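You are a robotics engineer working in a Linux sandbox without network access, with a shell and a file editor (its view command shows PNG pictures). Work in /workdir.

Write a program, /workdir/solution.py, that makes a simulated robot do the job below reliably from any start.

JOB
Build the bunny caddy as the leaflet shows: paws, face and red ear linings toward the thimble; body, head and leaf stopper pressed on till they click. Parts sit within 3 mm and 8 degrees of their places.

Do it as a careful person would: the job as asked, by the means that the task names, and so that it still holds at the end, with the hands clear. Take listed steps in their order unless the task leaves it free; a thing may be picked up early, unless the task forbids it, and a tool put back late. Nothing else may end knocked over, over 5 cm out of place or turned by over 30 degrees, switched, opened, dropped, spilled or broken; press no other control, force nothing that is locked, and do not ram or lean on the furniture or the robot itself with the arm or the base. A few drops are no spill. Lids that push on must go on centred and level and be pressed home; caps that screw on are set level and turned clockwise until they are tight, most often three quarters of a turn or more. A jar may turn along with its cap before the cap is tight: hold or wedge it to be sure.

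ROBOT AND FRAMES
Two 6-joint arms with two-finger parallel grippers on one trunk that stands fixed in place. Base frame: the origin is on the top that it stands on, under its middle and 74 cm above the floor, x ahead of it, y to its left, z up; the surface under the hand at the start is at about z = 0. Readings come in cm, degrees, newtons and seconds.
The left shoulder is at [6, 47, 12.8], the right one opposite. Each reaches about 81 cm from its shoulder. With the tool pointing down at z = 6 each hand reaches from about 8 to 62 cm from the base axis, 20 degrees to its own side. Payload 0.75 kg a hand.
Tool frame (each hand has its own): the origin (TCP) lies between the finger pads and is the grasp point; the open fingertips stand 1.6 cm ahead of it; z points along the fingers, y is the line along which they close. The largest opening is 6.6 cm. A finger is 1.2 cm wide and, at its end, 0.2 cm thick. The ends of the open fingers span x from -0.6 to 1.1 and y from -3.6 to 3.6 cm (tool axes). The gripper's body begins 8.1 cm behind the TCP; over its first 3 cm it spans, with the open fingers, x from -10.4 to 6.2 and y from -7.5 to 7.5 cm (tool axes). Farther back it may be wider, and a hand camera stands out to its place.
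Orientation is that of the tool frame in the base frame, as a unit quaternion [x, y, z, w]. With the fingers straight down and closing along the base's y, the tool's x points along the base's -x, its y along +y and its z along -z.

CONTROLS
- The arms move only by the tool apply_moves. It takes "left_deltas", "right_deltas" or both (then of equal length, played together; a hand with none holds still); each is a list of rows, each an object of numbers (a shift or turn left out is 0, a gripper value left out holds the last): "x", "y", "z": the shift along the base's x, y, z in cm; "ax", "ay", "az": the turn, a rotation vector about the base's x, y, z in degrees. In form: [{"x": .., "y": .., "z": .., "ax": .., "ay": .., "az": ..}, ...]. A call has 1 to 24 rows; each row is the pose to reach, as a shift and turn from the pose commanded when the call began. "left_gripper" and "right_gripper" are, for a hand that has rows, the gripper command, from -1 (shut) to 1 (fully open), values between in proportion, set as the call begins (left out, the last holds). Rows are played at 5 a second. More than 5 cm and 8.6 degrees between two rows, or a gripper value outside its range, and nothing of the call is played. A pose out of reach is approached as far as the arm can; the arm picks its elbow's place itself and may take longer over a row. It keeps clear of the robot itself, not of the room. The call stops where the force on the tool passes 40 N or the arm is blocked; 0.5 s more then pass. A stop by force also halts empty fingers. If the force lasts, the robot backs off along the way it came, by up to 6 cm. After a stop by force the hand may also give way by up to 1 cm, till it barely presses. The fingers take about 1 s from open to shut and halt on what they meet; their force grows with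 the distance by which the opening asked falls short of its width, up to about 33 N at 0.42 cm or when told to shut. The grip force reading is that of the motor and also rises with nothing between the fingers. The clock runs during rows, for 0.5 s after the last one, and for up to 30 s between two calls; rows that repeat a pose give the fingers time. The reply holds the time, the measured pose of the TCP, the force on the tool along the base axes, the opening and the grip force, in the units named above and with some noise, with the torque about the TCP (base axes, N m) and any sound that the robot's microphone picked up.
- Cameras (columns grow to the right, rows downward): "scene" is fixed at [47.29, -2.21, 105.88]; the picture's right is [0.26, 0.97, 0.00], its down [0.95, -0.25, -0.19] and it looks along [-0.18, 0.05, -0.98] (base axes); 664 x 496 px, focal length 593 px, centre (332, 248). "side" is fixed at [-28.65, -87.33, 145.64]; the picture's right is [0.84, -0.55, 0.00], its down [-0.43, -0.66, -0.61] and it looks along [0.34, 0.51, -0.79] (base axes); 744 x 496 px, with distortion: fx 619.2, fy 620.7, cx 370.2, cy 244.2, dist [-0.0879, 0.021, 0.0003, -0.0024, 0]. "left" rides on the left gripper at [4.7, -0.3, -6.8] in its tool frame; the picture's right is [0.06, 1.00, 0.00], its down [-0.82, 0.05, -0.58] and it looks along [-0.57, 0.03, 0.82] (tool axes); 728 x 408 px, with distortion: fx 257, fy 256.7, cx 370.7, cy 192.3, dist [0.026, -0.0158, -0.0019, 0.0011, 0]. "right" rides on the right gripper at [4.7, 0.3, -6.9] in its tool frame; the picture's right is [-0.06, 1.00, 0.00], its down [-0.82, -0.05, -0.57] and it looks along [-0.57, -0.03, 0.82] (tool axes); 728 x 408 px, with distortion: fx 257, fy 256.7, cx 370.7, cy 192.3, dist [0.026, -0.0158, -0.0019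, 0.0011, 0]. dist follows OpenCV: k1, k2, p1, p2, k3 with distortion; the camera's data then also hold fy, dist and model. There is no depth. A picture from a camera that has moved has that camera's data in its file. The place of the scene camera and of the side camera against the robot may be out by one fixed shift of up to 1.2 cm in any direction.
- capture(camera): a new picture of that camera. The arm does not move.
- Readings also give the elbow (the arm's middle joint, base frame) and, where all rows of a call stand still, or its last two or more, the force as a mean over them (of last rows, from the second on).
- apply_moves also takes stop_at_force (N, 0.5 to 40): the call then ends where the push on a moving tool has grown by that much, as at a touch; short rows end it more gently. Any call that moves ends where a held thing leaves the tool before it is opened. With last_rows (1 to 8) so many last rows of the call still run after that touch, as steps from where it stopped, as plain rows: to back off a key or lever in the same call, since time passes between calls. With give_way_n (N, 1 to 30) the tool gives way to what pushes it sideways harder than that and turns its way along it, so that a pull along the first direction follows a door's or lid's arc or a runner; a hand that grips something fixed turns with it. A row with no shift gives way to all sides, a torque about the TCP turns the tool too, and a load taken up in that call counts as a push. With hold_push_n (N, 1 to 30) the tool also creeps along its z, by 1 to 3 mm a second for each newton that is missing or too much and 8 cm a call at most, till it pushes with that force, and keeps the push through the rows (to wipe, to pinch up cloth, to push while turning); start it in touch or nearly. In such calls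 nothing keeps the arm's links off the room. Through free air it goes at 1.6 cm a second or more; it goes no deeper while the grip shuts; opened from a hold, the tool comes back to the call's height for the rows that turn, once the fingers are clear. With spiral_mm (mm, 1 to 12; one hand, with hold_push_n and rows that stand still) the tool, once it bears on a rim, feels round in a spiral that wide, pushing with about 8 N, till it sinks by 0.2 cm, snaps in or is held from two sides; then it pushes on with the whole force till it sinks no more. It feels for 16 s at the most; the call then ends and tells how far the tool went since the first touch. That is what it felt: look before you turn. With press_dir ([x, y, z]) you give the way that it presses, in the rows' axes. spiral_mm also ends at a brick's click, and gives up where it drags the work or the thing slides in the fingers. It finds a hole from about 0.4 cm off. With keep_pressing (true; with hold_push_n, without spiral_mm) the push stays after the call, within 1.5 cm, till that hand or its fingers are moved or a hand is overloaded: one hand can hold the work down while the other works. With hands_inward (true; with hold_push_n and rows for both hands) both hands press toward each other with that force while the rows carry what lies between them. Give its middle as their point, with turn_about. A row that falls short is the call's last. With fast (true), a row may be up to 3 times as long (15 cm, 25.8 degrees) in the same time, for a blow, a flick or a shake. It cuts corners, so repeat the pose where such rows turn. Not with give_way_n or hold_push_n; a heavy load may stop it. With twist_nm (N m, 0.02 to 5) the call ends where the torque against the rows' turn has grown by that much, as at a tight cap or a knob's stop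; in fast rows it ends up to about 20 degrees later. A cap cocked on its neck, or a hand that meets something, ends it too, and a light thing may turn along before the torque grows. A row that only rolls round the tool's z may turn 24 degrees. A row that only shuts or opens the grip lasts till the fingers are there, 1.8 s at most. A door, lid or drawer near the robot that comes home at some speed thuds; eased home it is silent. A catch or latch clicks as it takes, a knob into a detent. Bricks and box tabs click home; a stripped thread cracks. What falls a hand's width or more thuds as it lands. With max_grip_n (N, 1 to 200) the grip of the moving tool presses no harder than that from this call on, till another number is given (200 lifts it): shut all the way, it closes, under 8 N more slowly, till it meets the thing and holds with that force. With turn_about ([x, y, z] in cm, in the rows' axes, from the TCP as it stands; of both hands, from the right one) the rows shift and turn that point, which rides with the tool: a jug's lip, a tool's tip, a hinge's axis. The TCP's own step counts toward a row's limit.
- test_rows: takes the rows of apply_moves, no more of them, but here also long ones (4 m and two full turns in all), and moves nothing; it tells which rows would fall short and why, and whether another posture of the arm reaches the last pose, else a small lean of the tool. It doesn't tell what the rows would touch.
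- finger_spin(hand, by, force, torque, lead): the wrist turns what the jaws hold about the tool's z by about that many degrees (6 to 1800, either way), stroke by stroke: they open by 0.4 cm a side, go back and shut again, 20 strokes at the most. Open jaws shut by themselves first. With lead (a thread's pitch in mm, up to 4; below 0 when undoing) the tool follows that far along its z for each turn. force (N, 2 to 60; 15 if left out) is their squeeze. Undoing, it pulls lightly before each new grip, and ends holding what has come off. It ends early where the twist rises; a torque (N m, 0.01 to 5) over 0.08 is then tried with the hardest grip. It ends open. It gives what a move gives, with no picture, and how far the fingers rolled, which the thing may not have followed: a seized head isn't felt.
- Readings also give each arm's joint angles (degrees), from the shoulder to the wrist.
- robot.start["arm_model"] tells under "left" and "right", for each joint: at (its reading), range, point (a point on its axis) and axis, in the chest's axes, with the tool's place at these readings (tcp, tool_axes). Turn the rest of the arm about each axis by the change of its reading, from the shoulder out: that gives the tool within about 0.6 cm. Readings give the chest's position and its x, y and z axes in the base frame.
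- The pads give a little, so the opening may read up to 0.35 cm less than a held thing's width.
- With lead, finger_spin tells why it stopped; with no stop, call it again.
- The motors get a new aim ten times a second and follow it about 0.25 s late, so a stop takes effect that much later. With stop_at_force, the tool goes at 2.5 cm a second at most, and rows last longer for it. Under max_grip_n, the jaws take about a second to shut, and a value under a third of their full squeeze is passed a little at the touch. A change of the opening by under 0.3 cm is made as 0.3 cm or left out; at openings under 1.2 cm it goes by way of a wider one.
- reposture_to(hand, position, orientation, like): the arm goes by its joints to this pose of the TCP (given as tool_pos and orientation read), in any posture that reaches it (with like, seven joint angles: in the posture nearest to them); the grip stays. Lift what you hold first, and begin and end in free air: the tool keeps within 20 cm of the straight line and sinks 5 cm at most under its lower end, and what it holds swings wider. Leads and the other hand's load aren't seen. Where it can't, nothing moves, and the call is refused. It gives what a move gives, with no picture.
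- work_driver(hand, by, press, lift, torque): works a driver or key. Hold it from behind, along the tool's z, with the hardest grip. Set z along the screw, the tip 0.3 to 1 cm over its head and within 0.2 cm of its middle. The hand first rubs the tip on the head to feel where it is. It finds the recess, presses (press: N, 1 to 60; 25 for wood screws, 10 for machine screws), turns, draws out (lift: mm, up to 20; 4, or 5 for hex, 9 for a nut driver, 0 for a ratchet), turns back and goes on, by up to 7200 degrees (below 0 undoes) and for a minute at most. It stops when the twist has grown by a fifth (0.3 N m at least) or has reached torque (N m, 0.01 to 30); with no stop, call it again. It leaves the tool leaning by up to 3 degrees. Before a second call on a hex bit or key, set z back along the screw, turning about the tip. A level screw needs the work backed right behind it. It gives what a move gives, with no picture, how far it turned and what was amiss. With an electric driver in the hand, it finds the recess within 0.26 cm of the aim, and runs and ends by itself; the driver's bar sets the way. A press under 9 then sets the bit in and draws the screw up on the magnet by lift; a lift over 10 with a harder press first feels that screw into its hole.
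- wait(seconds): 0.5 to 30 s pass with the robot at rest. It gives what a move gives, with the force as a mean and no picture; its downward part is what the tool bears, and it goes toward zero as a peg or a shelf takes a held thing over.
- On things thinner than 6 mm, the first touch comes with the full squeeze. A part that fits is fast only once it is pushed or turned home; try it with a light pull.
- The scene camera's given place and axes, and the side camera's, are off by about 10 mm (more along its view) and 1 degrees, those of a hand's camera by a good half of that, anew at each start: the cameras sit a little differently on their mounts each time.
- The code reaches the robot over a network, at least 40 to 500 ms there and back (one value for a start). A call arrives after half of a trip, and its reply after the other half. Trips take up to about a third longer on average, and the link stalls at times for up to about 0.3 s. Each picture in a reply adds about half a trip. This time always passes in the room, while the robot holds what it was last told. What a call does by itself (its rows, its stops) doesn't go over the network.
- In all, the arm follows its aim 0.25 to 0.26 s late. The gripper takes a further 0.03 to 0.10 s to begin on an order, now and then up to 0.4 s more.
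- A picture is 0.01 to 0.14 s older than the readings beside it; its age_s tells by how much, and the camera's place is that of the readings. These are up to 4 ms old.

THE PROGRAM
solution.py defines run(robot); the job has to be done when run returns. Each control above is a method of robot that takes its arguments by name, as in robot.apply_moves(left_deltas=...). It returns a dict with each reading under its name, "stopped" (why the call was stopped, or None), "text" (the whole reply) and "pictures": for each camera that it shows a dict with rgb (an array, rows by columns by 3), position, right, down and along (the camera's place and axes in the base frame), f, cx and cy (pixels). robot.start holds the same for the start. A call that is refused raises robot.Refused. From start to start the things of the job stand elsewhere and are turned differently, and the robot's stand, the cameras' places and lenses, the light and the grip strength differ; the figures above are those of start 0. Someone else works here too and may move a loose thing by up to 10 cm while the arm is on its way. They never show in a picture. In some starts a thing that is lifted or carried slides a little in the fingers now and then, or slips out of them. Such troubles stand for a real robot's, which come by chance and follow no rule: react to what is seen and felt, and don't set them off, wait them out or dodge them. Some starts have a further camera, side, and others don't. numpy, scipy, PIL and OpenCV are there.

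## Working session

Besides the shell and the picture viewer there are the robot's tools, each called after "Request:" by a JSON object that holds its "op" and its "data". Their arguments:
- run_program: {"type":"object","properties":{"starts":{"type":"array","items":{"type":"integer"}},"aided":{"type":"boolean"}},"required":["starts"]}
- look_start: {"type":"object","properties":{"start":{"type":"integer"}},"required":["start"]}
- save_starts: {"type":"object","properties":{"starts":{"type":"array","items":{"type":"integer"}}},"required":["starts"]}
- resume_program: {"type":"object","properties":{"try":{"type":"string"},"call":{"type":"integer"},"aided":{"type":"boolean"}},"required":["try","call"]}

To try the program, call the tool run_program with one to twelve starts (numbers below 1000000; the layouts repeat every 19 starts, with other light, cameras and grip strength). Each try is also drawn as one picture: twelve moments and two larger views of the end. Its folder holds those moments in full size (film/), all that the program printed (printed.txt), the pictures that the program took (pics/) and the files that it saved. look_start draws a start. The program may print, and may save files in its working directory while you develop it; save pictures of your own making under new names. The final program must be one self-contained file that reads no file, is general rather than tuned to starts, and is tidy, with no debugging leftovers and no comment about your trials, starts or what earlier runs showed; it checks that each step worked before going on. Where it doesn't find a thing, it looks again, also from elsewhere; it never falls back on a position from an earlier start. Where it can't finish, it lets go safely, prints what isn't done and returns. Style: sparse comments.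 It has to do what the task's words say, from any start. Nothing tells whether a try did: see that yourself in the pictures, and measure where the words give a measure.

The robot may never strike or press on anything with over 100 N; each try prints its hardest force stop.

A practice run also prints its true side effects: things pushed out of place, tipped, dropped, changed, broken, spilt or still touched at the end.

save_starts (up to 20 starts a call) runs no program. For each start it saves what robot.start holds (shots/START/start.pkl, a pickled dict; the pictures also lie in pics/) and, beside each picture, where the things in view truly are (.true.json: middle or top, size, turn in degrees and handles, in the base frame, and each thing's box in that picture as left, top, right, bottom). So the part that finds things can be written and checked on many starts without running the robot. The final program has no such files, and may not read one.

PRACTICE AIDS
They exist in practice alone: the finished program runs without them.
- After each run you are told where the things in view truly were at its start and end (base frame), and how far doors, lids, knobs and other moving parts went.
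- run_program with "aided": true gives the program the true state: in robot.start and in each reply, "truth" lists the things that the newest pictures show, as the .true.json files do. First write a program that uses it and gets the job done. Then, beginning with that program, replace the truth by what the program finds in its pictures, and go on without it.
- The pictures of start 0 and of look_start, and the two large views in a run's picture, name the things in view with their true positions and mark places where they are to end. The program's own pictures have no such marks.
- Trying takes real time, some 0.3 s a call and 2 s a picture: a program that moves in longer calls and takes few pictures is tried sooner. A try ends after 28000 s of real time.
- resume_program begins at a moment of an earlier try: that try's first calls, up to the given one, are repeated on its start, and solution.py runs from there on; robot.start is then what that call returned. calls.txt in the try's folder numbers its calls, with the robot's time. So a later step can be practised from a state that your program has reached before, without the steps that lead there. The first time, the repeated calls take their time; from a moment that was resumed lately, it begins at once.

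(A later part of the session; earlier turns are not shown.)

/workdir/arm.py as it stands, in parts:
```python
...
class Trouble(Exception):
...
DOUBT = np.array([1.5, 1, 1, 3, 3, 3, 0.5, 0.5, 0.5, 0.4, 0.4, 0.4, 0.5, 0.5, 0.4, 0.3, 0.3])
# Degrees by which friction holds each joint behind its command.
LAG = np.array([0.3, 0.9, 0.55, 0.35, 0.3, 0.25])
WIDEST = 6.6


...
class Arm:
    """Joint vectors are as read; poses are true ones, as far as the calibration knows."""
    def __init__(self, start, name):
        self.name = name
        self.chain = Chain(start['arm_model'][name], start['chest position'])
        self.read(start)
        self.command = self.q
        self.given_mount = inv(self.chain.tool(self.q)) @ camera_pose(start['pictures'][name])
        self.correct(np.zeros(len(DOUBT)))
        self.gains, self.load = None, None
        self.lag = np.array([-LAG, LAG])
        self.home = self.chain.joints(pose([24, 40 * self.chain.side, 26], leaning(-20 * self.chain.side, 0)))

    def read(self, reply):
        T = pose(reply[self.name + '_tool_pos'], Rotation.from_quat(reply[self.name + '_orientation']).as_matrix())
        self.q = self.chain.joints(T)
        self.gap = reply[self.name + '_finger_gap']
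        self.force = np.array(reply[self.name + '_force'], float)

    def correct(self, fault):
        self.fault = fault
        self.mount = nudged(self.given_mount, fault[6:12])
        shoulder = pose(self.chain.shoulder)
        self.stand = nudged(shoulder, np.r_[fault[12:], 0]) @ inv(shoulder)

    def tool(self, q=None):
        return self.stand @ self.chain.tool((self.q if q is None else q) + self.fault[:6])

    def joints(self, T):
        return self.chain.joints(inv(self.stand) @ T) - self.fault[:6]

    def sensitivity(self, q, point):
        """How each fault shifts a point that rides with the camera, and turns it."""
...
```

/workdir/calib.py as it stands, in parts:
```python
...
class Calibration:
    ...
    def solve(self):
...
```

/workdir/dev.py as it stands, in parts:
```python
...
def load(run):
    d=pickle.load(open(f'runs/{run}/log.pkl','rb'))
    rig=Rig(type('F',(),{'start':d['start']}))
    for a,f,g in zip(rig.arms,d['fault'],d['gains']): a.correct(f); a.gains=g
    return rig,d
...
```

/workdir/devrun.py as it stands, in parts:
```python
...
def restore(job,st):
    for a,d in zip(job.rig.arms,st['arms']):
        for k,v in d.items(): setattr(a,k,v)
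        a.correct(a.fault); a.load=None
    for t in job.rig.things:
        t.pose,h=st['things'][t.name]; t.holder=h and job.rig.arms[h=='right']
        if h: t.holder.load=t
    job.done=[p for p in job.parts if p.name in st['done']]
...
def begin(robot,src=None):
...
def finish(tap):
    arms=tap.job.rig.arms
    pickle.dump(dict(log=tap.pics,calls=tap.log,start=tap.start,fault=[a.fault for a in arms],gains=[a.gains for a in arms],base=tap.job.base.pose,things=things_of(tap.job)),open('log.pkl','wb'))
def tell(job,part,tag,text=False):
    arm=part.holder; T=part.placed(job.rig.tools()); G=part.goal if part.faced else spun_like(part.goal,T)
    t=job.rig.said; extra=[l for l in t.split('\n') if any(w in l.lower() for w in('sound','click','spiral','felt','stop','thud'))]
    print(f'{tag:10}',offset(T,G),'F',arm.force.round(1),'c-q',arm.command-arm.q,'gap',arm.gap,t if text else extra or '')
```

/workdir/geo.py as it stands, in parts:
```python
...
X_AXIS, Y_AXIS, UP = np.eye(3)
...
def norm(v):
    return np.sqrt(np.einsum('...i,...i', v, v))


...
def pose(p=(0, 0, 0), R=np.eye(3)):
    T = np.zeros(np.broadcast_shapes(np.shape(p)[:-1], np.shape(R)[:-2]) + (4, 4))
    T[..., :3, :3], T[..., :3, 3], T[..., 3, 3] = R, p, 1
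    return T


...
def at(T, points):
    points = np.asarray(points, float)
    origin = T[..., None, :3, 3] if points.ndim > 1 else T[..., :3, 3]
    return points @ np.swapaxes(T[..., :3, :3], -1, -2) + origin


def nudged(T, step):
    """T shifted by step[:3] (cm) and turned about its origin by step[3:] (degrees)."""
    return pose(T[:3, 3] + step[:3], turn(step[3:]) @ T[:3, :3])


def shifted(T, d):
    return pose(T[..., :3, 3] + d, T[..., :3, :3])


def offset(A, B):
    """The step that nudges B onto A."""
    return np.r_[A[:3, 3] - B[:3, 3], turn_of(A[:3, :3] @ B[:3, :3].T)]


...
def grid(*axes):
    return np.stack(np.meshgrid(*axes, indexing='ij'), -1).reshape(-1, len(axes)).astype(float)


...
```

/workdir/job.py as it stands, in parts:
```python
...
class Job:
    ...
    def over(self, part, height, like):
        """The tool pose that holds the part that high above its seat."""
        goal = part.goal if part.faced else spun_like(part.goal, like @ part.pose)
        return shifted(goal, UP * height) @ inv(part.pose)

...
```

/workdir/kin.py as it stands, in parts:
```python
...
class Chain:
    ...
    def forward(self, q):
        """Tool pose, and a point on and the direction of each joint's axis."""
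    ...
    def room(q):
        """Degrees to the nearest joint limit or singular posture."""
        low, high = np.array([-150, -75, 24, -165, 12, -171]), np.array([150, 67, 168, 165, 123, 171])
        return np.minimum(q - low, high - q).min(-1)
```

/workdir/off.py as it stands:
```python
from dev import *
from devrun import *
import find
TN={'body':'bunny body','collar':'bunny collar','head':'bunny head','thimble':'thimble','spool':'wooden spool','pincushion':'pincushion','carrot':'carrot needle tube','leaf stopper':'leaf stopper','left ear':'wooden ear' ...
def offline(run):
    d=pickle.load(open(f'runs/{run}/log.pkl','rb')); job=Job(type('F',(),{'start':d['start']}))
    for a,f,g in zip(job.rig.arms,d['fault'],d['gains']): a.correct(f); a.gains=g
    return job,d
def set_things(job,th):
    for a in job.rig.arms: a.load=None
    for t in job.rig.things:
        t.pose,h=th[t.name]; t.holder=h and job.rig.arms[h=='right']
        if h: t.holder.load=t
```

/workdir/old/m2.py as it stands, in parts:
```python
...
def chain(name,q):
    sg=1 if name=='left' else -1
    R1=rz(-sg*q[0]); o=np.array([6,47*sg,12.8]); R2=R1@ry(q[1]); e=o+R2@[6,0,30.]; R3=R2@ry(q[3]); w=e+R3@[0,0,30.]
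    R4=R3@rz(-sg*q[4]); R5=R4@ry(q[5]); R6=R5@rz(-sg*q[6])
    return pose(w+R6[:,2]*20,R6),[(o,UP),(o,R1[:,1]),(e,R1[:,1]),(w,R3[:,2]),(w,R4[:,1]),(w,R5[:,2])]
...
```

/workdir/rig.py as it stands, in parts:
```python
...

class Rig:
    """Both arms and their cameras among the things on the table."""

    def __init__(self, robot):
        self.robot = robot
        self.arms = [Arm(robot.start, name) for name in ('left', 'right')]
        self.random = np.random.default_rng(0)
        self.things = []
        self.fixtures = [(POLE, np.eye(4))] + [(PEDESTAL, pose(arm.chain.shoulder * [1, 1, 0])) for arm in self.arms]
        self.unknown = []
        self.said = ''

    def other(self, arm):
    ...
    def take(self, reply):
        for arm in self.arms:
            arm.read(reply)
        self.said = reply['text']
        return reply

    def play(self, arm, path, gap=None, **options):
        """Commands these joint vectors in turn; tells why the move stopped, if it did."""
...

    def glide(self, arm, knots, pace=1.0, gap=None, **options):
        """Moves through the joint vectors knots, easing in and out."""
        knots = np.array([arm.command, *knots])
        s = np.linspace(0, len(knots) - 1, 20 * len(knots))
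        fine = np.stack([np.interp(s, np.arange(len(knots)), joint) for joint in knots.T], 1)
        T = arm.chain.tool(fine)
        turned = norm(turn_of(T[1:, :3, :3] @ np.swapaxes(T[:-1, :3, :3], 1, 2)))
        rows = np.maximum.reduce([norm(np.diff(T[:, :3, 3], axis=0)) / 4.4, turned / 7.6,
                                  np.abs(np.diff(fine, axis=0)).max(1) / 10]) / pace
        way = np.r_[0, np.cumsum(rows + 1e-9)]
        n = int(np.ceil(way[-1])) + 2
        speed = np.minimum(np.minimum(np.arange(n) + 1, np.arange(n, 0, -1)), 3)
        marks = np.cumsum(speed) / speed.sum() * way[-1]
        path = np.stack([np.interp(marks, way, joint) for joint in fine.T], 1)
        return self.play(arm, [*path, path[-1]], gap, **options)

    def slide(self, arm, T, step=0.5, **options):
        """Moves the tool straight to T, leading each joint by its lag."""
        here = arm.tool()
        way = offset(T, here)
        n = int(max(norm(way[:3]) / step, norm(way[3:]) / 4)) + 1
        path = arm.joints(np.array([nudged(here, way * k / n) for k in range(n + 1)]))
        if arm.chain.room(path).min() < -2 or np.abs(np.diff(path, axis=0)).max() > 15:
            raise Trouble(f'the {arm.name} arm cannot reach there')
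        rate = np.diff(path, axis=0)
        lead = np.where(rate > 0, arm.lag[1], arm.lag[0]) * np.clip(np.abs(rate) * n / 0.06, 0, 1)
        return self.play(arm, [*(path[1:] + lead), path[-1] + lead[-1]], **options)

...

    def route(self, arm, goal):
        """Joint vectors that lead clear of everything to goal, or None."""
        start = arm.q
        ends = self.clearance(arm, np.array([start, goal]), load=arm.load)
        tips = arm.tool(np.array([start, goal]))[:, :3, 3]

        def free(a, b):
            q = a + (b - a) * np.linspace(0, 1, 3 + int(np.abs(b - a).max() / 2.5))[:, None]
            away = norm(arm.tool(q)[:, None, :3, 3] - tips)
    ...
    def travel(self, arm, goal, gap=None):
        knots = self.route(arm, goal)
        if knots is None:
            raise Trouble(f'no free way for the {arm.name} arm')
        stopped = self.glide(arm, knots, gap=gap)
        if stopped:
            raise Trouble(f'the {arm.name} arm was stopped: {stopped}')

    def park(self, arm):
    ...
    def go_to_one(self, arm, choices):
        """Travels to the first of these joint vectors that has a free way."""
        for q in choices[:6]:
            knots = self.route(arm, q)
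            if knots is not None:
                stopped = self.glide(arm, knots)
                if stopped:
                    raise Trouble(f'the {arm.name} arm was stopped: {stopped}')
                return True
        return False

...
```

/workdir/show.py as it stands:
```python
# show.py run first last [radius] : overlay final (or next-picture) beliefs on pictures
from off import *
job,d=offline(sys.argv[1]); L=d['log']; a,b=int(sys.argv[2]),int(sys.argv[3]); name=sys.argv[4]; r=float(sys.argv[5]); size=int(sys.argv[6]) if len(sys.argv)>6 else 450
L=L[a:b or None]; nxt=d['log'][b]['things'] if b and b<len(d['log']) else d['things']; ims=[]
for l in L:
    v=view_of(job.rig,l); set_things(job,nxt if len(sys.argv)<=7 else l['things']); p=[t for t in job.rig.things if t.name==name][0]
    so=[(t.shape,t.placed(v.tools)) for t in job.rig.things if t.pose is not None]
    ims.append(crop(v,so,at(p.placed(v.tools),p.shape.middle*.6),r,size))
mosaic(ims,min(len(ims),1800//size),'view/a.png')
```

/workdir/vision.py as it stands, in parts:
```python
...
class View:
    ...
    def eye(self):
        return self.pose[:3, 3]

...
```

```bash
cd /workdir && head -c 400 runs/011_start1/printed.txt; python - <<'EOF'
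import pickle
d=pickle.load(open('runs/011_start1/log.pkl','rb'))
known=('clock','left_','right_','chest','left joints','right joints')
for c in d['calls']:
    r=c['r']; print(c['n'],c['k'],r.get('clock'),r.get('stopped'),[l for l in r['text'].split('\n') if not l.startswith(known)])
print(d['calls'][-2]['r'].keys())
EOF
cat runs/011_start1/calls.txt | tail -4 | cut -c1-300; ls runs/011_start1
```

```text
servo8     [ 0.03  0.23  1.77  0.93 -0.63 -0.72] F [ -0.3 -12.1   0.2] c-q [ 0.39  0.16 -0.92 -0.57  0.22  0.08] gap 5.29 
[[ 0.09 -0.61 -1.38 -0.47  0.09  0.07]
 [ 0.56  0.96 -0.17 -0.1   0.31  0.02]]
h 1.6      [ 0.07  0.14  1.67  0.46 -0.09 -0.25] F [-3.4  9.5  3.3] c-q [ 0.52  1.16 -1.78 -0.72  0.1  -0.22] gap 5.29 
h 1.2      [-0.03  0.05  1.23  0.3  -0.11 -0.24] F [-1.4 10.8  1.9] c-q [ 0.14112 apply_moves 229.0 None []
113 apply_moves 230.1 None []
114 apply_moves 231.2 None []
115 apply_moves 232.2 None []
116 apply_moves 233.3 None []
117 apply_moves 234.4 None []
118 apply_moves 235.5 None []
119 apply_moves 236.5 None []
120 apply_moves 237.8 None []
121 apply_moves 239.3 None []
122 apply_moves 240.7 None []
123 apply_moves 242.2 None []
124 apply_moves 243.7 None []
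125 apply_moves 245.2 None []
126 apply_moves 247.5 None []
127 apply_moves 249.8 None []
128 apply_moves 252.2 None []
129 apply_moves 254.4 None ['heard: snap']
130 capture None None ['taken']
dict_keys(['stopped', 'text', 'clock', 'left_tool_pos', 'left_orientation', 'left_force', 'left_mean force', 'left_wrist_torque', 'left_finger_gap', 'left_finger_force', 'left_joint angles', 'left_elbow', 'right_tool_pos', 'right_orientation', 'right_force', 'right_mean force', 'right_wrist_torque', 'right_finger_gap', 'right_finger_force', 'right_joint angles', 'right_elbow', "left joints allow a turn about the tool's z of", 'chest position', 'chest axes', 'heard', 'truth'])
127 249.8 s apply_moves
128 252.2 s apply_moves
129 254.4 s apply_moves
130 254.6 s capture
calls.txt
ck.pkl
film
film.png
log.pkl
pics
printed.txt
solution.py
```

```bash
cd /workdir && cat > t8.py <<'EOF'
from off import *
def trace(run,src):
    job,d=offline(run); st=pickle.load(open(f'runs/{src[0]}/ck.pkl','rb'))['ck'][src[1]]; out=[]
    C={a.name:a.chain.tool(s['command']) for a,s in zip(job.rig.arms,st['arms'])}
    for a,s in zip(job.rig.arms,st['arms']): a.q=s['q']
    for c in d['calls']:
        if c['k']!='apply_moves': continue
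        for a in job.rig.arms:
            rows=c['a'].get(a.name+'_deltas')
            if rows and 'hold_push_n' not in c['a']:
                C[a.name]=nudged(C[a.name],np.array([rows[-1][k] for k in('x','y','z','ax','ay','az')])); q0=a.q; a.read(c['r']); cq=a.chain.joints(C[a.name])
                T,o,ax=a.chain.forward(a.q); tau=(np.cross(ax,(T[:3,3]-o)/100)@a.force+ax@np.array(c['r'][a.name+'_wrist_torque']))
                out.append((c['n'],a.name,len(rows),a.q-q0,cq-a.q,tau,a.q))
    return out
if __name__=='__main__':
    o=trace('010_start1',('009_start1','survey'))+trace('011_start1',('010_start1','hover'))
    for n,a,k,dq,e,tau,q in o:
        if a=='left' and n>76: print(n,k,'dq',np.clip(dq,-9.99,9.99),'c-q',e,'tau',tau[:5].round(1))
    E=np.array([x[4] for x in o if x[1]=='left' and 103<x[0]<125]); Tq=np.array([x[5] for x in o if x[1]=='left' and 103<x[0]<125])
    for j in range(6): p=np.polyfit(Tq[:,j],E[:,j],1); print(j,p,(E[:,j]-np.polyval(p,Tq[:,j])).std().round(2),'K',(-57.3/p[0]).round())
EOF
python t8.py | cut -c1-150
```

```text
77 13 dq [-5.25  9.99 -9.99  7.88  9.99  9.99] c-q [-0.84  1.29 -0.54  0.65 -0.83  0.42] tau [-0.2  0.2  3.1  0.3  1.3]
78 3 dq [-0.82  1.47 -0.44  0.75 -0.29  0.27] c-q [-0.75  1.29 -0.6   0.77 -1.29  0.08] tau [-0.1  0.3  3.2  0.1  2. ]
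79 2 dq [ 0.11  0.1  -0.39 -0.61  0.04  0.01] c-q [-0.43 -0.11 -0.31  0.55 -1.33  0.22] tau [-0.   0.7  1.   0.2  0.2]
80 2 dq [-0.18 -0.03  0.17  0.43 -0.12  0.34] c-q [-0.71 -0.19  0.32  0.9  -1.21 -0.05] tau [ 0.6 -0.2 -2.4  0.1 -1.1]
81 1 dq [ 0.04 -0.01  0.01 -0.12  0.5  -0.25] c-q [-0.41 -0.07 -0.01  0.61 -0.92 -0.09] tau [-0.2  0.8  0.4  0.1 -0.7]
83 5 dq [ 0.27 -0.02  3.67 -0.68 -3.85  0.43] c-q [-0.54 -0.73  0.11  0.72 -1.02 -0.06] tau [ 0.1  0.4 -3.1 -0.1 -1.9]
84 2 dq [-0.39 -0.12 -0.06  0.68 -0.13 -0.07] c-q [-0.65 -0.71 -0.53  0.82 -0.89 -0.01] tau [ 0.5  1.1 -0.5  0.3 -0.9]
85 2 dq [ 0.44 -0.48 -0.03 -0.88 -0.04  0.  ] c-q [-0.37 -0.77 -0.65  0.86 -0.85  0.05] tau [-0.   1.9  0.8  0.2 -0.8]
86 2 dq [-0.2  -0.03 -0.3   0.76  0.15  0.33] c-q [-0.86 -0.8  -0.42  0.94 -1.   -0.22] tau [ 0.2  1.6  1.4  0.3 -0.5]
87 1 dq [-0.09 -0.08  0.03  0.03  0.21 -0.04] c-q [-0.33 -0.36 -0.15  0.46 -0.63 -0.03] tau [ 0.1  1.   0.3  0.3 -0.9]
88 7 dq [-0.37  0.    5.03 -0.64 -4.86  0.23] c-q [-0.77 -0.21  0.16  0.56 -1.09 -0.34] tau [ 0.3 -0.2 -2.6 -0.1 -1.2]
89 2 dq [ 0.12 -0.16 -0.04  0.53 -0.07 -0.  ] c-q [-0.41 -0.81 -0.06  0.8  -1.02 -0.41] tau [-0.1  0.7 -1.9 -0.4 -1.5]
90 2 dq [-0.2  -0.06  0.04 -0.69 -0.15 -0.35] c-q [-0.68  0.12  0.07  0.66 -0.87 -0.12] tau [ 0.   0.1 -1.5  0.  -1.1]
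91 1 dq [-0.01 -0.04  0.06 -0.15  0.44  0.01] c-q [-0.35  0.15 -0.01  0.64 -0.86 -0.08] tau [-0.2  0.2 -0.9 -0.1 -1. ]
92 3 dq [ 0.02 -0.06  0.13 -0.09  0.16 -0.04] c-q [-0.38  0.17 -0.08  0.57 -0.58 -0.03] tau [ 0.1 -0.5 -1.8 -0.1 -0.9]
93 7 dq [ 0.52 -3.01 -0.76 -0.64  5.61 -0.57] c-q [-0.52 -0.69 -0.52  0.69 -0.68 -0.1 ] tau [-0.1  1.7  0.7  0.  -1.4]
94 20 dq [-9.99  9.21 -9.99  9.99 -4.96 -9.99] c-q [-0.15  1.39 -1.24  0.57  0.34 -1.05] tau [ 1.8  0.1  3.  -0.6  2.2]
95 11 dq [-8.95  9.99 -9.99  9.99 -0.64 -9.99] c-q [ 0.26  0.84 -1.6  -0.51  0.03 -0.41] tau [ 2.7  0.5  3.4 -1.1  2.6]
96 6 dq [-0.05  1.74  0.63  0.42 -2.32 -2.5 ] c-q [ 0.28  0.98 -1.39 -0.8   0.12 -0.26] tau [ 1.  -0.5  1.2 -0.2  1.4]
97 2 dq [-0.    0.76 -0.   -0.07  0.29 -0.26] c-q [ 0.34  1.09 -1.46 -0.79  0.54 -0.14] tau [ 0.7 -0.5  1.  -0.2  0.9]
98 2 dq [ 0.01  0.25 -0.01 -0.73  0.76 -0.03] c-q [ 0.39  0.96 -1.51 -0.89  0.35  0.2 ] tau [ 1.1 -0.2  1.5 -0.3  1.2]
99 3 dq [ 0.02  0.05 -0.2  -0.39  0.07  0.16] c-q [ 0.43 -0.17 -1.38 -0.59 -0.23  0.1 ] tau [ 0.4  1.3  1.8 -0.7  0.9]
100 3 dq [ 0.03 -0.11 -0.97  0.7  -0.18  0.  ] c-q [ 0.46 -0.18 -1.53 -0.46 -0.11 -0.  ] tau [ 1.1  1.3  2.6 -1.2  1.6]
101 2 dq [ 0.05 -0.03 -0.11 -0.34 -0.05  0.1 ] c-q [ 0.47 -0.23 -1.43 -0.72 -0.14 -0.11] tau [ 1.5  1.3  2.6 -0.8  1.7]
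102 2 dq [ 0.18 -0.01  0.01  0.   -0.44 -0.13] c-q [ 0.48 -0.28 -1.21 -0.79  0.35 -0.17] tau [-2.   0.3 -2.   0.4 -1.7]
103 1 dq [-0.01  0.05  0.05  0.1   0.06 -0.21] c-q [ 0.3  -0.33 -0.82 -0.54 -0.03  0.09] tau [-1.3 -0.4 -2.   0.5 -1.4]
112 3 dq [-0.8  -0.04  2.64  3.29 -0.69  1.76] c-q [ 0.17  0.47 -0.8  -0.29 -0.07  0.19] tau [-0.4 -0.8 -1.5  0.5 -0.5]
113 2 dq [ 0.21  0.06 -0.49 -0.51 -0.12  0.49] c-q [ 0.41  0.52 -1.52 -0.51 -0.11 -0.04] tau [ 1.4  0.9  2.8 -0.9  2.1]
114 2 dq [-0.22  0.09 -0.07  0.74 -0.26 -0.4 ] c-q [ 0.11  1.01 -1.45 -0.46  0.15 -0.06] tau [ 1.3 -1.1  0.8 -0.1  1.6]
115 2 dq [ 0.11  0.54 -0.01 -0.33 -0.   -0.05] c-q [ 0.45  0.96 -1.44 -0.65  0.25  0.24] tau [ 1.4 -0.6  1.8 -0.5  1.7]
116 2 dq [-0.18 -0.    0.03 -0.04  0.12  0.14] c-q [ 0.19 -0.41 -1.47 -0.69  0.19  0.16] tau [ 0.3  1.   0.3 -0.3 -0.4]
117 2 dq [ 0.16 -0.03 -0.1  -0.1  -0.03  0.28] c-q [ 0.5  -0.42 -1.38 -0.41  0.32 -0.04] tau [-0.2  0.8  0.5 -0.5 -0.2]
118 2 dq [-0.11 -0.02  0.87  0.67 -0.03 -0.26] c-q [ 0.12 -0.09 -0.95 -0.65  0.41  0.08] tau [-0.4 -0.  -1.6  0.5 -1.5]
119 1 dq [-0.07  0.02  0.15  0.28 -0.02 -0.03] c-q [ 0.39  0.16 -0.92 -0.57  0.22  0.08] tau [-2.5 -0.7 -2.9  0.8 -1.9]
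120 3 dq [ 0.21  0.15 -0.54 -0.62 -0.07  0.01] c-q [ 0.52  1.16 -1.78 -0.72  0.1  -0.22] tau [ 0.5 -0.9  1.8 -0.5  2. ]
121 4 dq [-0.12  0.54 -0.09 -0.04 -0.21 -0.59] c-q [ 0.14  1.03 -1.6  -0.66  0.08 -0.07] tau [ 1.8  0.   2.5 -0.6  2.3]
122 4 dq [ 0.15  0.2   0.02 -0.02 -0.39 -0.14] c-q [ 0.5   1.25 -1.54 -0.62  0.22 -0.35] tau [-0.4 -1.2  0.3 -0.1  1.2]
123 4 dq [-0.07  0.71  0.03  0.03 -0.05 -0.67] c-q [ 0.1   0.96 -1.51 -0.63  0.02 -0.1 ] tau [ 1.8 -0.5  1.5 -0.2  1.7]
124 4 dq [-0.01  0.29 -0.06 -0.03 -0.08 -0.29] c-q [ 0.13  1.1  -1.39 -0.57 -0.14 -0.23] tau [ 1.4 -1.2  0.7  0.1  1.5]
125 4 dq [-0.31  0.03  0.96  1.39 -0.29 -0.6 ] c-q [ 0.49  1.5  -0.99 -1.94 -0.09 -0.05] tau [-2.  -5.2 -4.2  2.1 -0.1]
0 [-0.04  0.31] 0.16 K 1284.0
1 [-0.54  0.41] 0.4 K 106.0
2 [-0.15 -1.29] 0.14 K 383.0
3 [ 0.06 -0.56] 0.12 K -883.0
4 [-0.06  0.17] 0.14 K 997.0
5 [-3.49 -0.08] 0.12 K 16.0
```

```bash
cd /workdir
python - <<'EOF'
s=open('arm.py').read()
s=s.replace('''# Degrees by which friction holds each joint behind its command.
LAG = np.array([0.3, 0.9, 0.55, 0.35, 0.3, 0.25])
''','''# Degrees by which friction holds each joint behind its command, and the least turn that counts as a move.
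LAG = np.array([0.17, 0.65, 0.3, 0.12, 0.12, 0.12])
STIR = np.array([0.03, 0.06, 0.05, 0.12, 0.12, 0.2])
''')
s=s.replace("        self.lag = np.array([-LAG, LAG])\n","        self.lag = LAG\n")
s=s.replace('''    def correct(self, fault):''','''    def anchor(self, moved):
        """After a move through free air, takes the command to be just the lag ahead of each joint that moved."""
        ahead = np.clip(self.command - self.q, -self.lag, self.lag)
        self.command = self.q + np.where(np.abs(moved) > 2 * STIR, np.sign(moved) * self.lag, ahead)

    def correct(self, fault):''')
open('arm.py','w').write(s)

s=open('rig.py').read()
s=s.replace('''        return self.play(arm, [*path, path[-1]], gap, **options)
''','''        stopped = self.play(arm, [*path, path[-1]], gap, **options)
        if not stopped:
            arm.anchor((path[-1] - path[-3]) / 4)
        return stopped
''')
a=s.index("    def slide("); b=s.index("    def route(")
s=s[:a]+'''    def slide(self, arm, T, step=0.6, **options):
        """Moves the tool straight to T, leading each joint by its lag."""
        here = arm.tool()
        way = offset(T, here)
        n = int(max(norm(way[:3]) / step, norm(way[3:]) / 4)) + 1
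        path = arm.joints(np.array([nudged(here, way * k / n) for k in range(n + 1)]))
        rate = np.diff(path, axis=0)
        if arm.chain.room(path).min() < -2 or np.abs(rate).max() > 15:
            raise Trouble(f'the {arm.name} arm cannot reach there')
        path = path[1:] + np.sign(rate) * arm.lag * (np.abs(rate) * n > STIR)
        stopped = self.play(arm, [*path, path[-1]], **options)
        if stopped:
            raise Trouble(f'the {arm.name} arm was stopped: {stopped}')

    def servo(self, arm, T, tolerance=0.05, point=(0, 0, 0), rounds=7):
        """Brings that point of the tool to within tolerance of its place at T, learning the joints' lags."""
        for _ in range(rounds):
            error = (at(T, point) - at(arm.tool(), point)) * [1, 1, 0.5]
            if norm(error) < tolerance and norm(offset(T, arm.tool())[3:]) < 0.8:
                break
            before, slack, wanted = arm.q, arm.command - arm.q, arm.joints(T) - arm.q
            self.slide(arm, T)
            short = (wanted - (arm.q - before)) * np.sign(wanted)
            turned_back = (np.abs(wanted) > STIR) & (np.abs(wanted) < 3) & (slack * np.sign(wanted) < 0.5 * arm.lag)
            arm.lag = np.clip(arm.lag + 0.3 * short * turned_back, 0.4 * LAG, 1.8 * LAG)
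            arm.anchor(arm.q - before)

    def relax(self, arm, gap=None, rows=1, **options):
        """Commands the pose that the arm has got to, so that it neither creeps nor presses."""
        return self.play(arm, [arm.q] * rows, gap, **options)

'''+s[b:]
s=s.replace('''        self.said = reply['text']
''','''        self.heard += [reply['heard']] if reply.get('heard') else []
''').replace("        self.said = ''\n","        self.heard = []\n")
open('rig.py','w').write(s)

s=open('devrun.py').read()
s=s.replace("t=job.rig.said; extra=[l for l in t.split('\\n') if any(w in l.lower() for w in('sound','click','spiral','felt','stop','thud'))]",
 "t=job.rig.robot.log[-1]['r']['text']; extra=[l for l in t.split('\\n') if not l.startswith(('clock','left_','right_','chest','left joints','right joints'))]")
s=s.replace("        a.correct(a.fault); a.load=None\n","        a.correct(a.fault); a.load=None\n        if np.ndim(a.lag)>1: a.lag=LAG\n")
open('devrun.py','w').write(s)
EOF
cat > d1.py <<'EOF'
from devrun import *
def run(robot):
    tap,job=begin(robot,('010_start1','hover')); rig=job.rig
    try:
        part=job.parts[0]; arm=part.holder; like=tap.st['place']; arm.anchor(np.zeros(6))
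        for k in range(5):
            n=tap.n; T=shifted(job.over(part,part.depth+.3,like),[.3*np.cos(2.3*k),.3*np.sin(2.3*k),0] if k<4 else [.25,0.1,0]); rig.servo(arm,T,0.04,part.pose[:3,3]); print(tap.n-n,offset(arm.tool(),T),arm.lag)
        rig.slide(arm,shifted(T,-UP*.6),.2); tell(job,part,'down')
        rig.play(arm,[arm.command]*3,hold_push_n=10,press_dir=[0,0,-1],spiral_mm=4); tell(job,part,'spiral')
        rig.take(tap.wait(seconds=1)); tell(job,part,'wait')
        rig.play(arm,[arm.command]*3); tell(job,part,'still')
        rig.play(arm,[arm.command]*8,hold_push_n=18,press_dir=[0,0,-1]); tell(job,part,'push 18')
        rig.take(tap.wait(seconds=1)); tell(job,part,'wait')
        rig.play(arm,[arm.command]*3); tell(job,part,'still')
        rig.play(arm,[arm.command]*3,6.6); tell(job,part,'open')
    finally: finish(tap)
EOF
./b devrun.py d1.py
```

```text
(no output)
```

Request:
{"op": "resume_program", "data": {"try": "010_start1", "call": 111, "aided": true}}

```text
start 1: the program ran to its end; ended at 280 s after 36 calls; force stops 0; side effects: bn base is still touched; picture: runs/012_start1/film.png
truly, at the start (base frame, cm): caddy base middle [26.7, 2.9, 3.7], turned -98.0 degrees; bunny collar middle [29.0, 33.6, 1.3], turned -85.0 degrees; wooden ear middle [37.2, 37.4, 4.4], turned -85.0 degrees; wooden ear middle [37.8, 30.4, 4.4], turned -85.0 degrees; pincushion middle [39.7, -2.2, 2.0], turned 31.0 degrees; wooden spool middle [26.9, -33.7, 2.9], turned 126.0 degrees; thimble middle [31.2, -45.5, 1.1], turned 41.0 degrees; carrot needle tube middle [41.7, 11.9, 3.2], turned -154.0 degrees; bunny body middle [16.2, 24.1, 2.0], turned -153.0 degrees; bunny head middle [21.7, 48.2, 2.4], turned 151.0 degrees; leaf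 stopper middle [13.8, -17.8, 0.8], turned 81.0 degrees; caddy notions parts board middle [27.7, -25.5, 1.2], turned -90.0 degrees; leaflet middle [56.7, -1.5, 13.3], turned -87.0 degrees; bunny parts board middle [30.5, 33.3, 1.1], turned -85.0 degrees
truly, at the end (base frame, cm): caddy base middle [26.4, 3.3, 3.7], turned -97.0 degrees; bunny collar middle [29.0, 33.6, 1.3], turned -85.0 degrees; wooden ear middle [37.2, 37.4, 4.4], turned -85.0 degrees; wooden ear middle [37.8, 30.4, 4.4], turned -85.0 degrees; pincushion middle [39.7, -2.2, 2.0], turned 31.0 degrees; wooden spool middle [26.9, -33.7, 2.9], turned 126.0 degrees; thimble middle [31.2, -45.5, 1.1], turned 41.0 degrees; carrot needle tube middle [41.7, 11.9, 3.2], turned -154.0 degrees; bunny body middle [28.7, 3.1, 6.6], turned -90.0 degrees; bunny head middle [21.7, 48.2, 2.4], turned 151.0 degrees; leaf stopper middle [13.8, -17.8, 0.8], turned 81.0 degrees; leaflet middle [56.7, -1.5, 13.3], turned -87.0 degrees; caddy notions parts board middle [27.7, -25.5, 1.2], turned -90.0 degrees; bunny parts board middle [30.5, 33.3, 1.1], turned -85.0 degrees
7 [-0.03  0.21 -0.16  0.36  0.13  0.13] [0.17 0.86 0.18 0.12 0.12 0.11]
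7 [-0.02 -0.01 -0.19 -0.06  0.14 -0.15] [0.17 1.04 0.24 0.12 0.11 0.2 ]
2 [ 0.   -0.03  0.02  0.19 -0.18  0.46] [0.14 1.17 0.44 0.12 0.18 0.2 ]
7 [-0.08  0.09 -0.11  0.17  0.01 -0.01] [0.11 1.17 0.41 0.17 0.15 0.2 ]
5 [-0.03  0.   -0.03  0.23  0.02 -0.09] [0.14 1.17 0.32 0.17 0.14 0.2 ]
down       [ 0.23  0.13  1.67 -0.26 -0.14 -0.19] F [-1.6 -3.6  5.9] c-q [ 0.2   1.69 -0.11 -0.17 -0.01 -0.06] gap 5.29 
spiral     [-0.29  0.48 -0.22 -0.45 -1.1  -2.39] F [ 0.2  5.3 -0.5] c-q [0. 0. 0. 0. 0. 0.] gap 5.17 ['the left tool went since the first touch: [-0.6, 0.41, -1.42]', 'stopped in row 3 (left hand): it sank and bears again, or is held from two sides; the commanded pose is now the measured one']
wait       [-0.3   0.47 -0.21 -0.39 -1.09 -2.48] F [0.  5.2 0.8] c-q [ 0.02  0.03 -0.03 -0.03  0.03 -0.08] gap 5.17 
still      [-0.3   0.48 -0.22 -0.38 -0.93 -2.32] F [-0.5  5.4  0.9] c-q [-0.02 -0.01  0.13  0.18 -0.06 -0.22] gap 5.17 
push 18    [-0.2   0.39 -0.33 -0.99 -1.95 -2.3 ] F [-7.  10.1 20.2] c-q [ 0.09 -0.36 -0.03 -0.67 -0.06  1.18] gap 5.17 
wait       [-0.2   0.39 -0.34 -0.99 -1.95 -2.3 ] F [-6.8 11.  18.7] c-q [ 0.09 -0.37 -0.04 -0.67 -0.06  1.19] gap 5.17 
still      [-0.2   0.39 -0.34 -0.99 -1.95 -2.3 ] F [-8.2 10.8 19.2] c-q [ 0.09 -0.37 -0.04 -0.67 -0.06  1.19] gap 5.17 
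open       [-0.23  0.05 -1.46 -1.91 -1.62 -2.89] F [0.4 1.3 7. ] c-q [ 0.1  -1.36 -0.23 -0.87  1.54  2.7 ] gap 6.56
```

```bash
cd /workdir && cat > t9.py <<'EOF'
from t8 import *
o=trace('012_start1',('010_start1','hover'))
for n,a,k,dq,e,tau,q in o[:29]: print(n,k,'dq',dq[:5],'c-q',e[:5])
EOF
python t9.py | cut -c1-150
```

```text
112 3 dq [-0.52  0.19  2.49  3.21 -1.29] c-q [ 0.14  1.05 -1.1  -0.36  0.11]
113 2 dq [0.02 0.3  0.06 0.14 0.  ] c-q [ 0.51  1.17 -2.01 -0.56  0.45]
114 2 dq [ 0.19  0.54 -1.15  0.04  0.38] c-q [ 0.43  0.75 -1.54 -0.6   0.31]
115 2 dq [-0.07 -0.15  0.55  0.12 -0.13] c-q [ 0.1  -1.07 -0.98 -0.86  0.05]
116 2 dq [-0.   -0.03 -0.04 -0.14  0.05] c-q [ 0.26 -1.31 -1.63 -0.98  0.12]
117 2 dq [ 0.   -0.1  -0.15 -0.24  0.08] c-q [ 0.26 -1.46 -1.2  -0.74  0.05]
118 2 dq [ 0.01 -0.2   0.56 -0.01 -0.11] c-q [ 0.25 -1.42 -1.01 -0.6   0.  ]
119 2 dq [-0.54 -0.09  0.07 -0.05  0.2 ] c-q [ 0.08 -1.78 -0.58 -0.74  0.18]
120 2 dq [-0.04 -0.75  0.86 -0.15 -0.15] c-q [ 0.28 -1.37 -1.03 -0.59  0.21]
121 2 dq [-0.01 -0.01  0.03  0.04 -0.02] c-q [ 0.29  0.72 -1.79 -0.62  0.22]
122 2 dq [ 0.04  0.08 -0.48  0.03 -0.  ] c-q [ 0.41  1.06 -1.79 -0.65  0.23]
123 2 dq [-0.04  0.52  0.06  0.08 -0.06] c-q [ 0.28  0.87 -1.51 -0.73  0.31]
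124 2 dq [ 0.01  0.01 -0.14 -0.03  0.24] c-q [ 0.27 -1.23 -1.76 -0.7   0.25]
125 2 dq [ 0.01 -0.12  0.27 -0.06 -0.38] c-q [ 0.27 -1.3  -1.35 -0.65  0.47]
126 2 dq [ 0.22  0.35 -1.32  0.06  0.42] c-q [ 0.34  1.3  -2.5  -0.65  0.93]
127 2 dq [-0.08  0.93 -1.35 -0.03  0.88] c-q [ 0.05  0.9  -1.84 -0.62  0.28]
128 2 dq [ 0.42 -1.03  2.1   0.1  -1.38] c-q [ 0.29 -1.58 -0.91 -0.43  0.01]
129 2 dq [-0.03 -0.1  -0.03  0.2  -0.  ] c-q [ 0.01 -1.64 -0.81 -0.45  0.24]
130 2 dq [-0.04  0.04  0.37  0.01  0.01] c-q [ 0.17 -0.61 -1.04 -0.64  0.24]
131 2 dq [ 0.04 -0.09 -0.62 -0.    0.02] c-q [ 0.13 -1.61 -1.72 -0.64  0.23]
132 2 dq [ 0.01 -0.06  0.18 -0.11  0.04] c-q [ 0.12 -0.45 -0.74 -0.52  0.19]
133 2 dq [ 0.   -0.03  0.07  0.   -0.03] c-q [ 0.11 -0.43 -0.64 -0.53  0.21]
134 2 dq [-0.11  0.06  0.4   0.04  0.06] c-q [ 0.09  0.64 -0.88 -0.56  0.15]
135 2 dq [-0.01  0.25 -1.02 -0.02  0.18] c-q [ 0.4   0.57 -1.27 -0.55  0.03]
136 2 dq [ 0.06  0.05 -0.12 -0.01  0.14] c-q [ 0.43 -1.88 -0.21 -0.55 -0.09]
137 2 dq [ 0.02 -0.66  2.09  0.14 -0.53] c-q [ 0.3  -1.37 -0.8  -0.69  0.18]
138 2 dq [-0.02  0.49 -0.81  0.03  0.3 ] c-q [ 0.32  0.96 -1.68 -0.7   0.46]
139 2 dq [-0.01  0.08 -0.68 -0.11  0.03] c-q [ 0.33 -0.22 -1.73 -0.78  0.27]
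140 4 dq [-0.02  0.03  0.58  0.18 -0.57] c-q [ 0.49  1.46 -1.42 -0.78  0.29]
```

```bash
cd /workdir && cat > d1.py <<'EOF'
from devrun import *
def run(robot):
    tap,job=begin(robot,('010_start1','hover')); rig=job.rig
    try:
        part=job.parts[0]; arm=part.holder; arm.anchor(np.zeros(6))
        rig.slide(arm,shifted(arm.tool(),UP*3)); c=arm.command.copy(); q0=arm.q.copy(); d=np.zeros(6)
        for s in (1.5,.5,.3,.3,.15,.15,.15,-1,-.5,-.5,-.3,-.3,-.3,-.15,-.15,-.15,1.5,1,-1.5,-1.5):
            d[:3]+=s*np.array([.4,1,-.6]); rig.play(arm,[c+d]*2); L=[arm.q-q0]
            for k in range(2): rig.take(tap.wait(seconds=.5+k)); L.append(arm.q-q0)
            L=np.array(L); print(' | '.join(f'{d[j]:5.2f}:'+' '.join(f'{x:5.2f}' for x in L[:,j]) for j in range(3)))
    finally: finish(tap)
EOF
./b devrun.py d1.py
```

```text
(no output)
```

Request:
{"op": "resume_program", "data": {"try": "010_start1", "call": 111}}

```text
start 1: the program ran to its end; ended at 319 s after 61 calls; force stops 0; side effects: bn body is still touched; picture: runs/013_start1/film.png
truly, at the start (base frame, cm): caddy base middle [26.7, 2.9, 3.7], turned -98.0 degrees; bunny collar middle [29.0, 33.6, 1.3], turned -85.0 degrees; wooden ear middle [37.2, 37.4, 4.4], turned -85.0 degrees; wooden ear middle [37.8, 30.4, 4.4], turned -85.0 degrees; pincushion middle [39.7, -2.2, 2.0], turned 31.0 degrees; wooden spool middle [26.9, -33.7, 2.9], turned 126.0 degrees; thimble middle [31.2, -45.5, 1.1], turned 41.0 degrees; carrot needle tube middle [41.7, 11.9, 3.2], turned -154.0 degrees; bunny body middle [16.2, 24.1, 2.0], turned -153.0 degrees; bunny head middle [21.7, 48.2, 2.4], turned 151.0 degrees; leaf stopper middle [13.8, -17.8, 0.8], turned 81.0 degrees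; caddy notions parts board middle [27.7, -25.5, 1.2], turned -90.0 degrees; leaflet middle [56.7, -1.5, 13.3], turned -87.0 degrees; bunny parts board middle [30.5, 33.3, 1.1], turned -85.0 degrees
truly, at the end (base frame, cm): caddy base middle [26.7, 2.9, 3.7], turned -98.0 degrees; bunny collar middle [29.0, 33.6, 1.3], turned -85.0 degrees; wooden ear middle [37.2, 37.4, 4.4], turned -85.0 degrees; wooden ear middle [37.8, 30.4, 4.4], turned -85.0 degrees; pincushion middle [39.7, -2.2, 2.0], turned 31.0 degrees; wooden spool middle [26.9, -33.7, 2.9], turned 126.0 degrees; thimble middle [31.2, -45.5, 1.1], turned 41.0 degrees; carrot needle tube middle [41.7, 11.9, 3.2], turned -154.0 degrees; bunny body middle [28.9, 2.8, 11.9], turned -94.0 degrees; bunny head middle [21.7, 48.2, 2.4], turned 151.0 degrees; leaf stopper middle [13.8, -17.8, 0.8], turned 81.0 degrees; leaflet middle [56.7, -1.5, 13.3], turned -87.0 degrees; bunny parts board middle [30.5, 33.3, 1.1], turned -85.0 degrees; caddy notions parts board middle [27.7, -25.5, 1.2], turned -90.0 degrees
 0.60: 0.41  0.41  0.46 |  1.50:-0.17 -0.15 -0.07 | -0.90:-0.85 -0.94 -1.26
 0.80: 0.56  0.57  0.59 |  2.00:-0.07 -0.04 -0.05 | -1.20:-1.30 -1.38 -1.39
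 0.92: 0.68  0.69  0.71 |  2.30:-0.04 -0.00  0.07 | -1.38:-1.53 -1.61 -1.74
 1.04: 0.72  0.73  0.76 |  2.60: 0.15  0.15  0.19 | -1.56:-1.74 -1.74 -1.73
 1.10: 0.77  0.79  0.81 |  2.75: 0.22  0.26  0.30 | -1.65:-1.77 -1.83 -1.87
 1.16: 0.88  0.90  0.92 |  2.90: 0.24  0.33  0.36 | -1.74:-1.86 -1.97 -1.96
 1.22: 0.91  0.91  0.99 |  3.05: 0.42  0.40  0.44 | -1.83:-1.97 -1.90 -1.87
 0.82: 0.93  0.92  0.91 |  2.05: 0.43  0.42  0.44 | -1.23:-1.86 -1.86 -1.90
 0.62: 0.76  0.75  0.72 |  1.55: 0.48  0.48  0.43 | -0.93:-1.64 -1.63 -1.52
 0.42: 0.55  0.54  0.52 |  1.05: 0.46  0.45  0.42 | -0.63:-1.57 -1.57 -1.58
 0.30: 0.38  0.36  0.34 |  0.75: 0.40  0.37  0.32 | -0.45:-1.57 -1.53 -1.50
 0.18: 0.35  0.34  0.31 |  0.45: 0.26  0.24  0.09 | -0.27:-1.25 -1.21 -1.00
 0.06: 0.30  0.25  0.23 |  0.15: 0.16  0.07  0.03 | -0.09:-1.09 -0.95 -0.92
 0.00: 0.08  0.07  0.08 | -0.00:-0.05 -0.08 -0.19 |  0.00:-0.44 -0.42 -0.39
-0.06: 0.07  0.03  0.01 | -0.15:-0.19 -0.26 -0.27 |  0.09:-0.43 -0.30 -0.40
-0.12:-0.03 -0.03 -0.05 | -0.30:-0.34 -0.36 -0.40 |  0.18:-0.40 -0.41 -0.43
 0.48: 0.28  0.30  0.30 |  1.20:-0.43 -0.49 -0.53 | -0.72:-0.89 -0.83 -0.84
 0.88: 0.67  0.68  0.70 |  2.20:-0.26 -0.34 -0.26 | -1.32:-1.39 -1.25 -1.40
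 0.28: 0.41  0.39  0.38 |  0.70:-0.18 -0.19 -0.23 | -0.42:-1.13 -1.08 -1.01
-0.32:-0.11 -0.13 -0.15 | -0.80:-0.75 -0.89 -0.96 |  0.48:-0.59 -0.38 -0.32
```

```bash
cd /workdir && python - <<'EOF'
s=open('arm.py').read()
s=s.replace("LAG = np.array([0.17, 0.65, 0.3, 0.12, 0.12, 0.12])","LAG = np.array([0.17, 0.85, 0.35, 0.12, 0.12, 0.15])")
s=s.replace('''    def anchor(self, moved):
        """After a move through free air, takes the command to be just the lag ahead of each joint that moved."""
        ahead = np.clip(self.command - self.q, -self.lag, self.lag)
        self.command = self.q + np.where(np.abs(moved) > 2 * STIR, np.sign(moved) * self.lag, ahead)
''','''    def anchor(self, ways):
        """After a move through free air, takes the command to be just the lag ahead of each joint that was driven."""
        self.command = self.q + np.where(ways, ways * self.lag, np.clip(self.command - self.q, -self.lag, self.lag))

    def trim(self, error, point, tolerance):
        """The joint steps that best remove the error at point; sticky joints are left alone where others will do."""
        J = self.sensitivity(self.q, point)[:, :6] / tolerance[:, None]
        used = J * SUBSETS[:, None]
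        across = np.swapaxes(used, 1, 2)
        steps = np.linalg.solve(across @ used + np.eye(6), across @ (error / tolerance)[:, None])[..., 0]
        slack = self.lag - np.sign(steps) * (self.command - self.q)
        doubt = SUBSETS * (0.02 + 0.08 * self.lag + 0.2 * slack) * norm(J.T)
        return steps[(norm(steps @ J.T - error / tolerance) ** 2 + norm(doubt) ** 2).argmin()]
''')
s=s.replace("WIDEST = 6.6\n","SUBSETS = grid(*[(0, 1)] * 6)\nWIDEST = 6.6\n")
open('arm.py','w').write(s)

s=open('rig.py').read()
s=s.replace("            arm.anchor((path[-1] - path[-3]) / 4)\n","            arm.anchor(np.sign(path[-1] - path[-3]) * (np.abs(path[-1] - path[-3]) > 0.6))\n")
a=s.index("        path = path[1:] + np.sign(rate)"); b=s.index("    def relax(")
s=s[:a]+'''        ways = np.sign(rate) * (np.abs(rate) * n > STIR)
        path = path[1:] + np.where(ways, ways * arm.lag, np.clip(arm.command - arm.q, -arm.lag, arm.lag))
        self.drive(arm, [*path, path[-1], path[-1]], **options)
        return ways[-1]

    def servo(self, arm, T, tolerance, point=(0, 0, 0), rounds=6):
        """Brings that point of the tool to its place at T through free air; tells the error left, in tolerances."""
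        far = offset(T, arm.tool())
        if norm(far[:3]) > 0.7 or norm(far[3:]) > 2.5:
            arm.anchor(self.slide(arm, T))
        for left in range(rounds, -1, -1):
            here, before = arm.tool(), arm.q
            error = np.r_[at(T, point) - at(here, point), offset(T, here)[3:]]
            step = arm.trim(error, at(here, point), tolerance)
            if np.abs(error / tolerance).max() < 1 or not left or not step.any():
                return np.abs(error / tolerance).max()
            ways = np.sign(step)
            turning = ways * (arm.command - before) < -0.5 * arm.lag
            self.drive(arm, [np.where(ways, before + 0.9 * step + ways * arm.lag, arm.command)] * 3)
            short = ways * (0.9 * step - arm.q + before)
            arm.lag = np.clip(arm.lag + 0.3 * short * turning, 0.5 * LAG, 1.6 * LAG)
            arm.anchor(ways)

'''+s[b:]
s=s.replace('''    def glide(self''','''    def drive(self, arm, path, gap=None, **options):
        stopped = self.play(arm, path, gap, **options)
        if stopped:
            raise Trouble(f'the {arm.name} arm was stopped: {stopped}')

    def glide(self''')
s=s.replace('''        stopped = self.play(arm, [*path, path[-1]], gap, **options)
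        if not stopped:
            arm.anchor(np.sign(path[-1] - path[-3]) * (np.abs(path[-1] - path[-3]) > 0.6))
        return stopped
''','''        self.drive(arm, [*path, path[-1]], gap)
        arm.anchor(np.sign(path[-1] - path[-3]) * (np.abs(path[-1] - path[-3]) > 0.6))
''').replace("def glide(self, arm, knots, pace=1.0, gap=None, **options):","def glide(self, arm, knots, gap=None):").replace(".max(1) / 10]) / pace",".max(1) / 10])")
s=s.replace('''        stopped = self.glide(arm, knots, gap=gap)
        if stopped:
            raise Trouble(f'the {arm.name} arm was stopped: {stopped}')
''','''        self.glide(arm, knots, gap)
''')
s=s.replace('''                stopped = self.glide(arm, knots)
                if stopped:
                    raise Trouble(f'the {arm.name} arm was stopped: {stopped}')
''','''                self.glide(arm, knots)
''')
s=s.replace('''class Rig:''','''ROUGH, SNUG, FINE = (np.array([a, a, b, c, c, c]) for a, b, c in ((0.15, 0.2, 1.5), (0.08, 0.08, 1.2), (0.035, 0.15, 0.8)))


class Rig:''')
open('rig.py','w').write(s)
EOF
cat > d1.py <<'EOF'
from devrun import *
def run(robot):
    tap,job=begin(robot,('010_start1','hover')); rig=job.rig
    try:
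        part=job.parts[0]; arm=part.holder; like=tap.st['place']; arm.anchor(np.zeros(6)); P=part.pose[:3,3]
        for k in range(5):
            rig.servo(arm,job.over(part,part.depth+1.3,like),ROUGH,P); rig.relax(arm)
            for h in (.9,.6,.35,.15):
                n=tap.n; T=shifted(job.over(part,part.depth+h+.3,like),[.3*np.cos(2.3*k),.3*np.sin(2.3*k),0]); e=rig.servo(arm,T,FINE,P,rounds=1 if h>.4 else 4); print(h,tap.n-n,at(arm.tool(),P)-at(T,P),offset(arm.tool(),T)[3:].round(1),round(e,1))
        print(arm.lag)
    finally: finish(tap)
EOF
./b devrun.py d1.py
```

```text
(no output)
```

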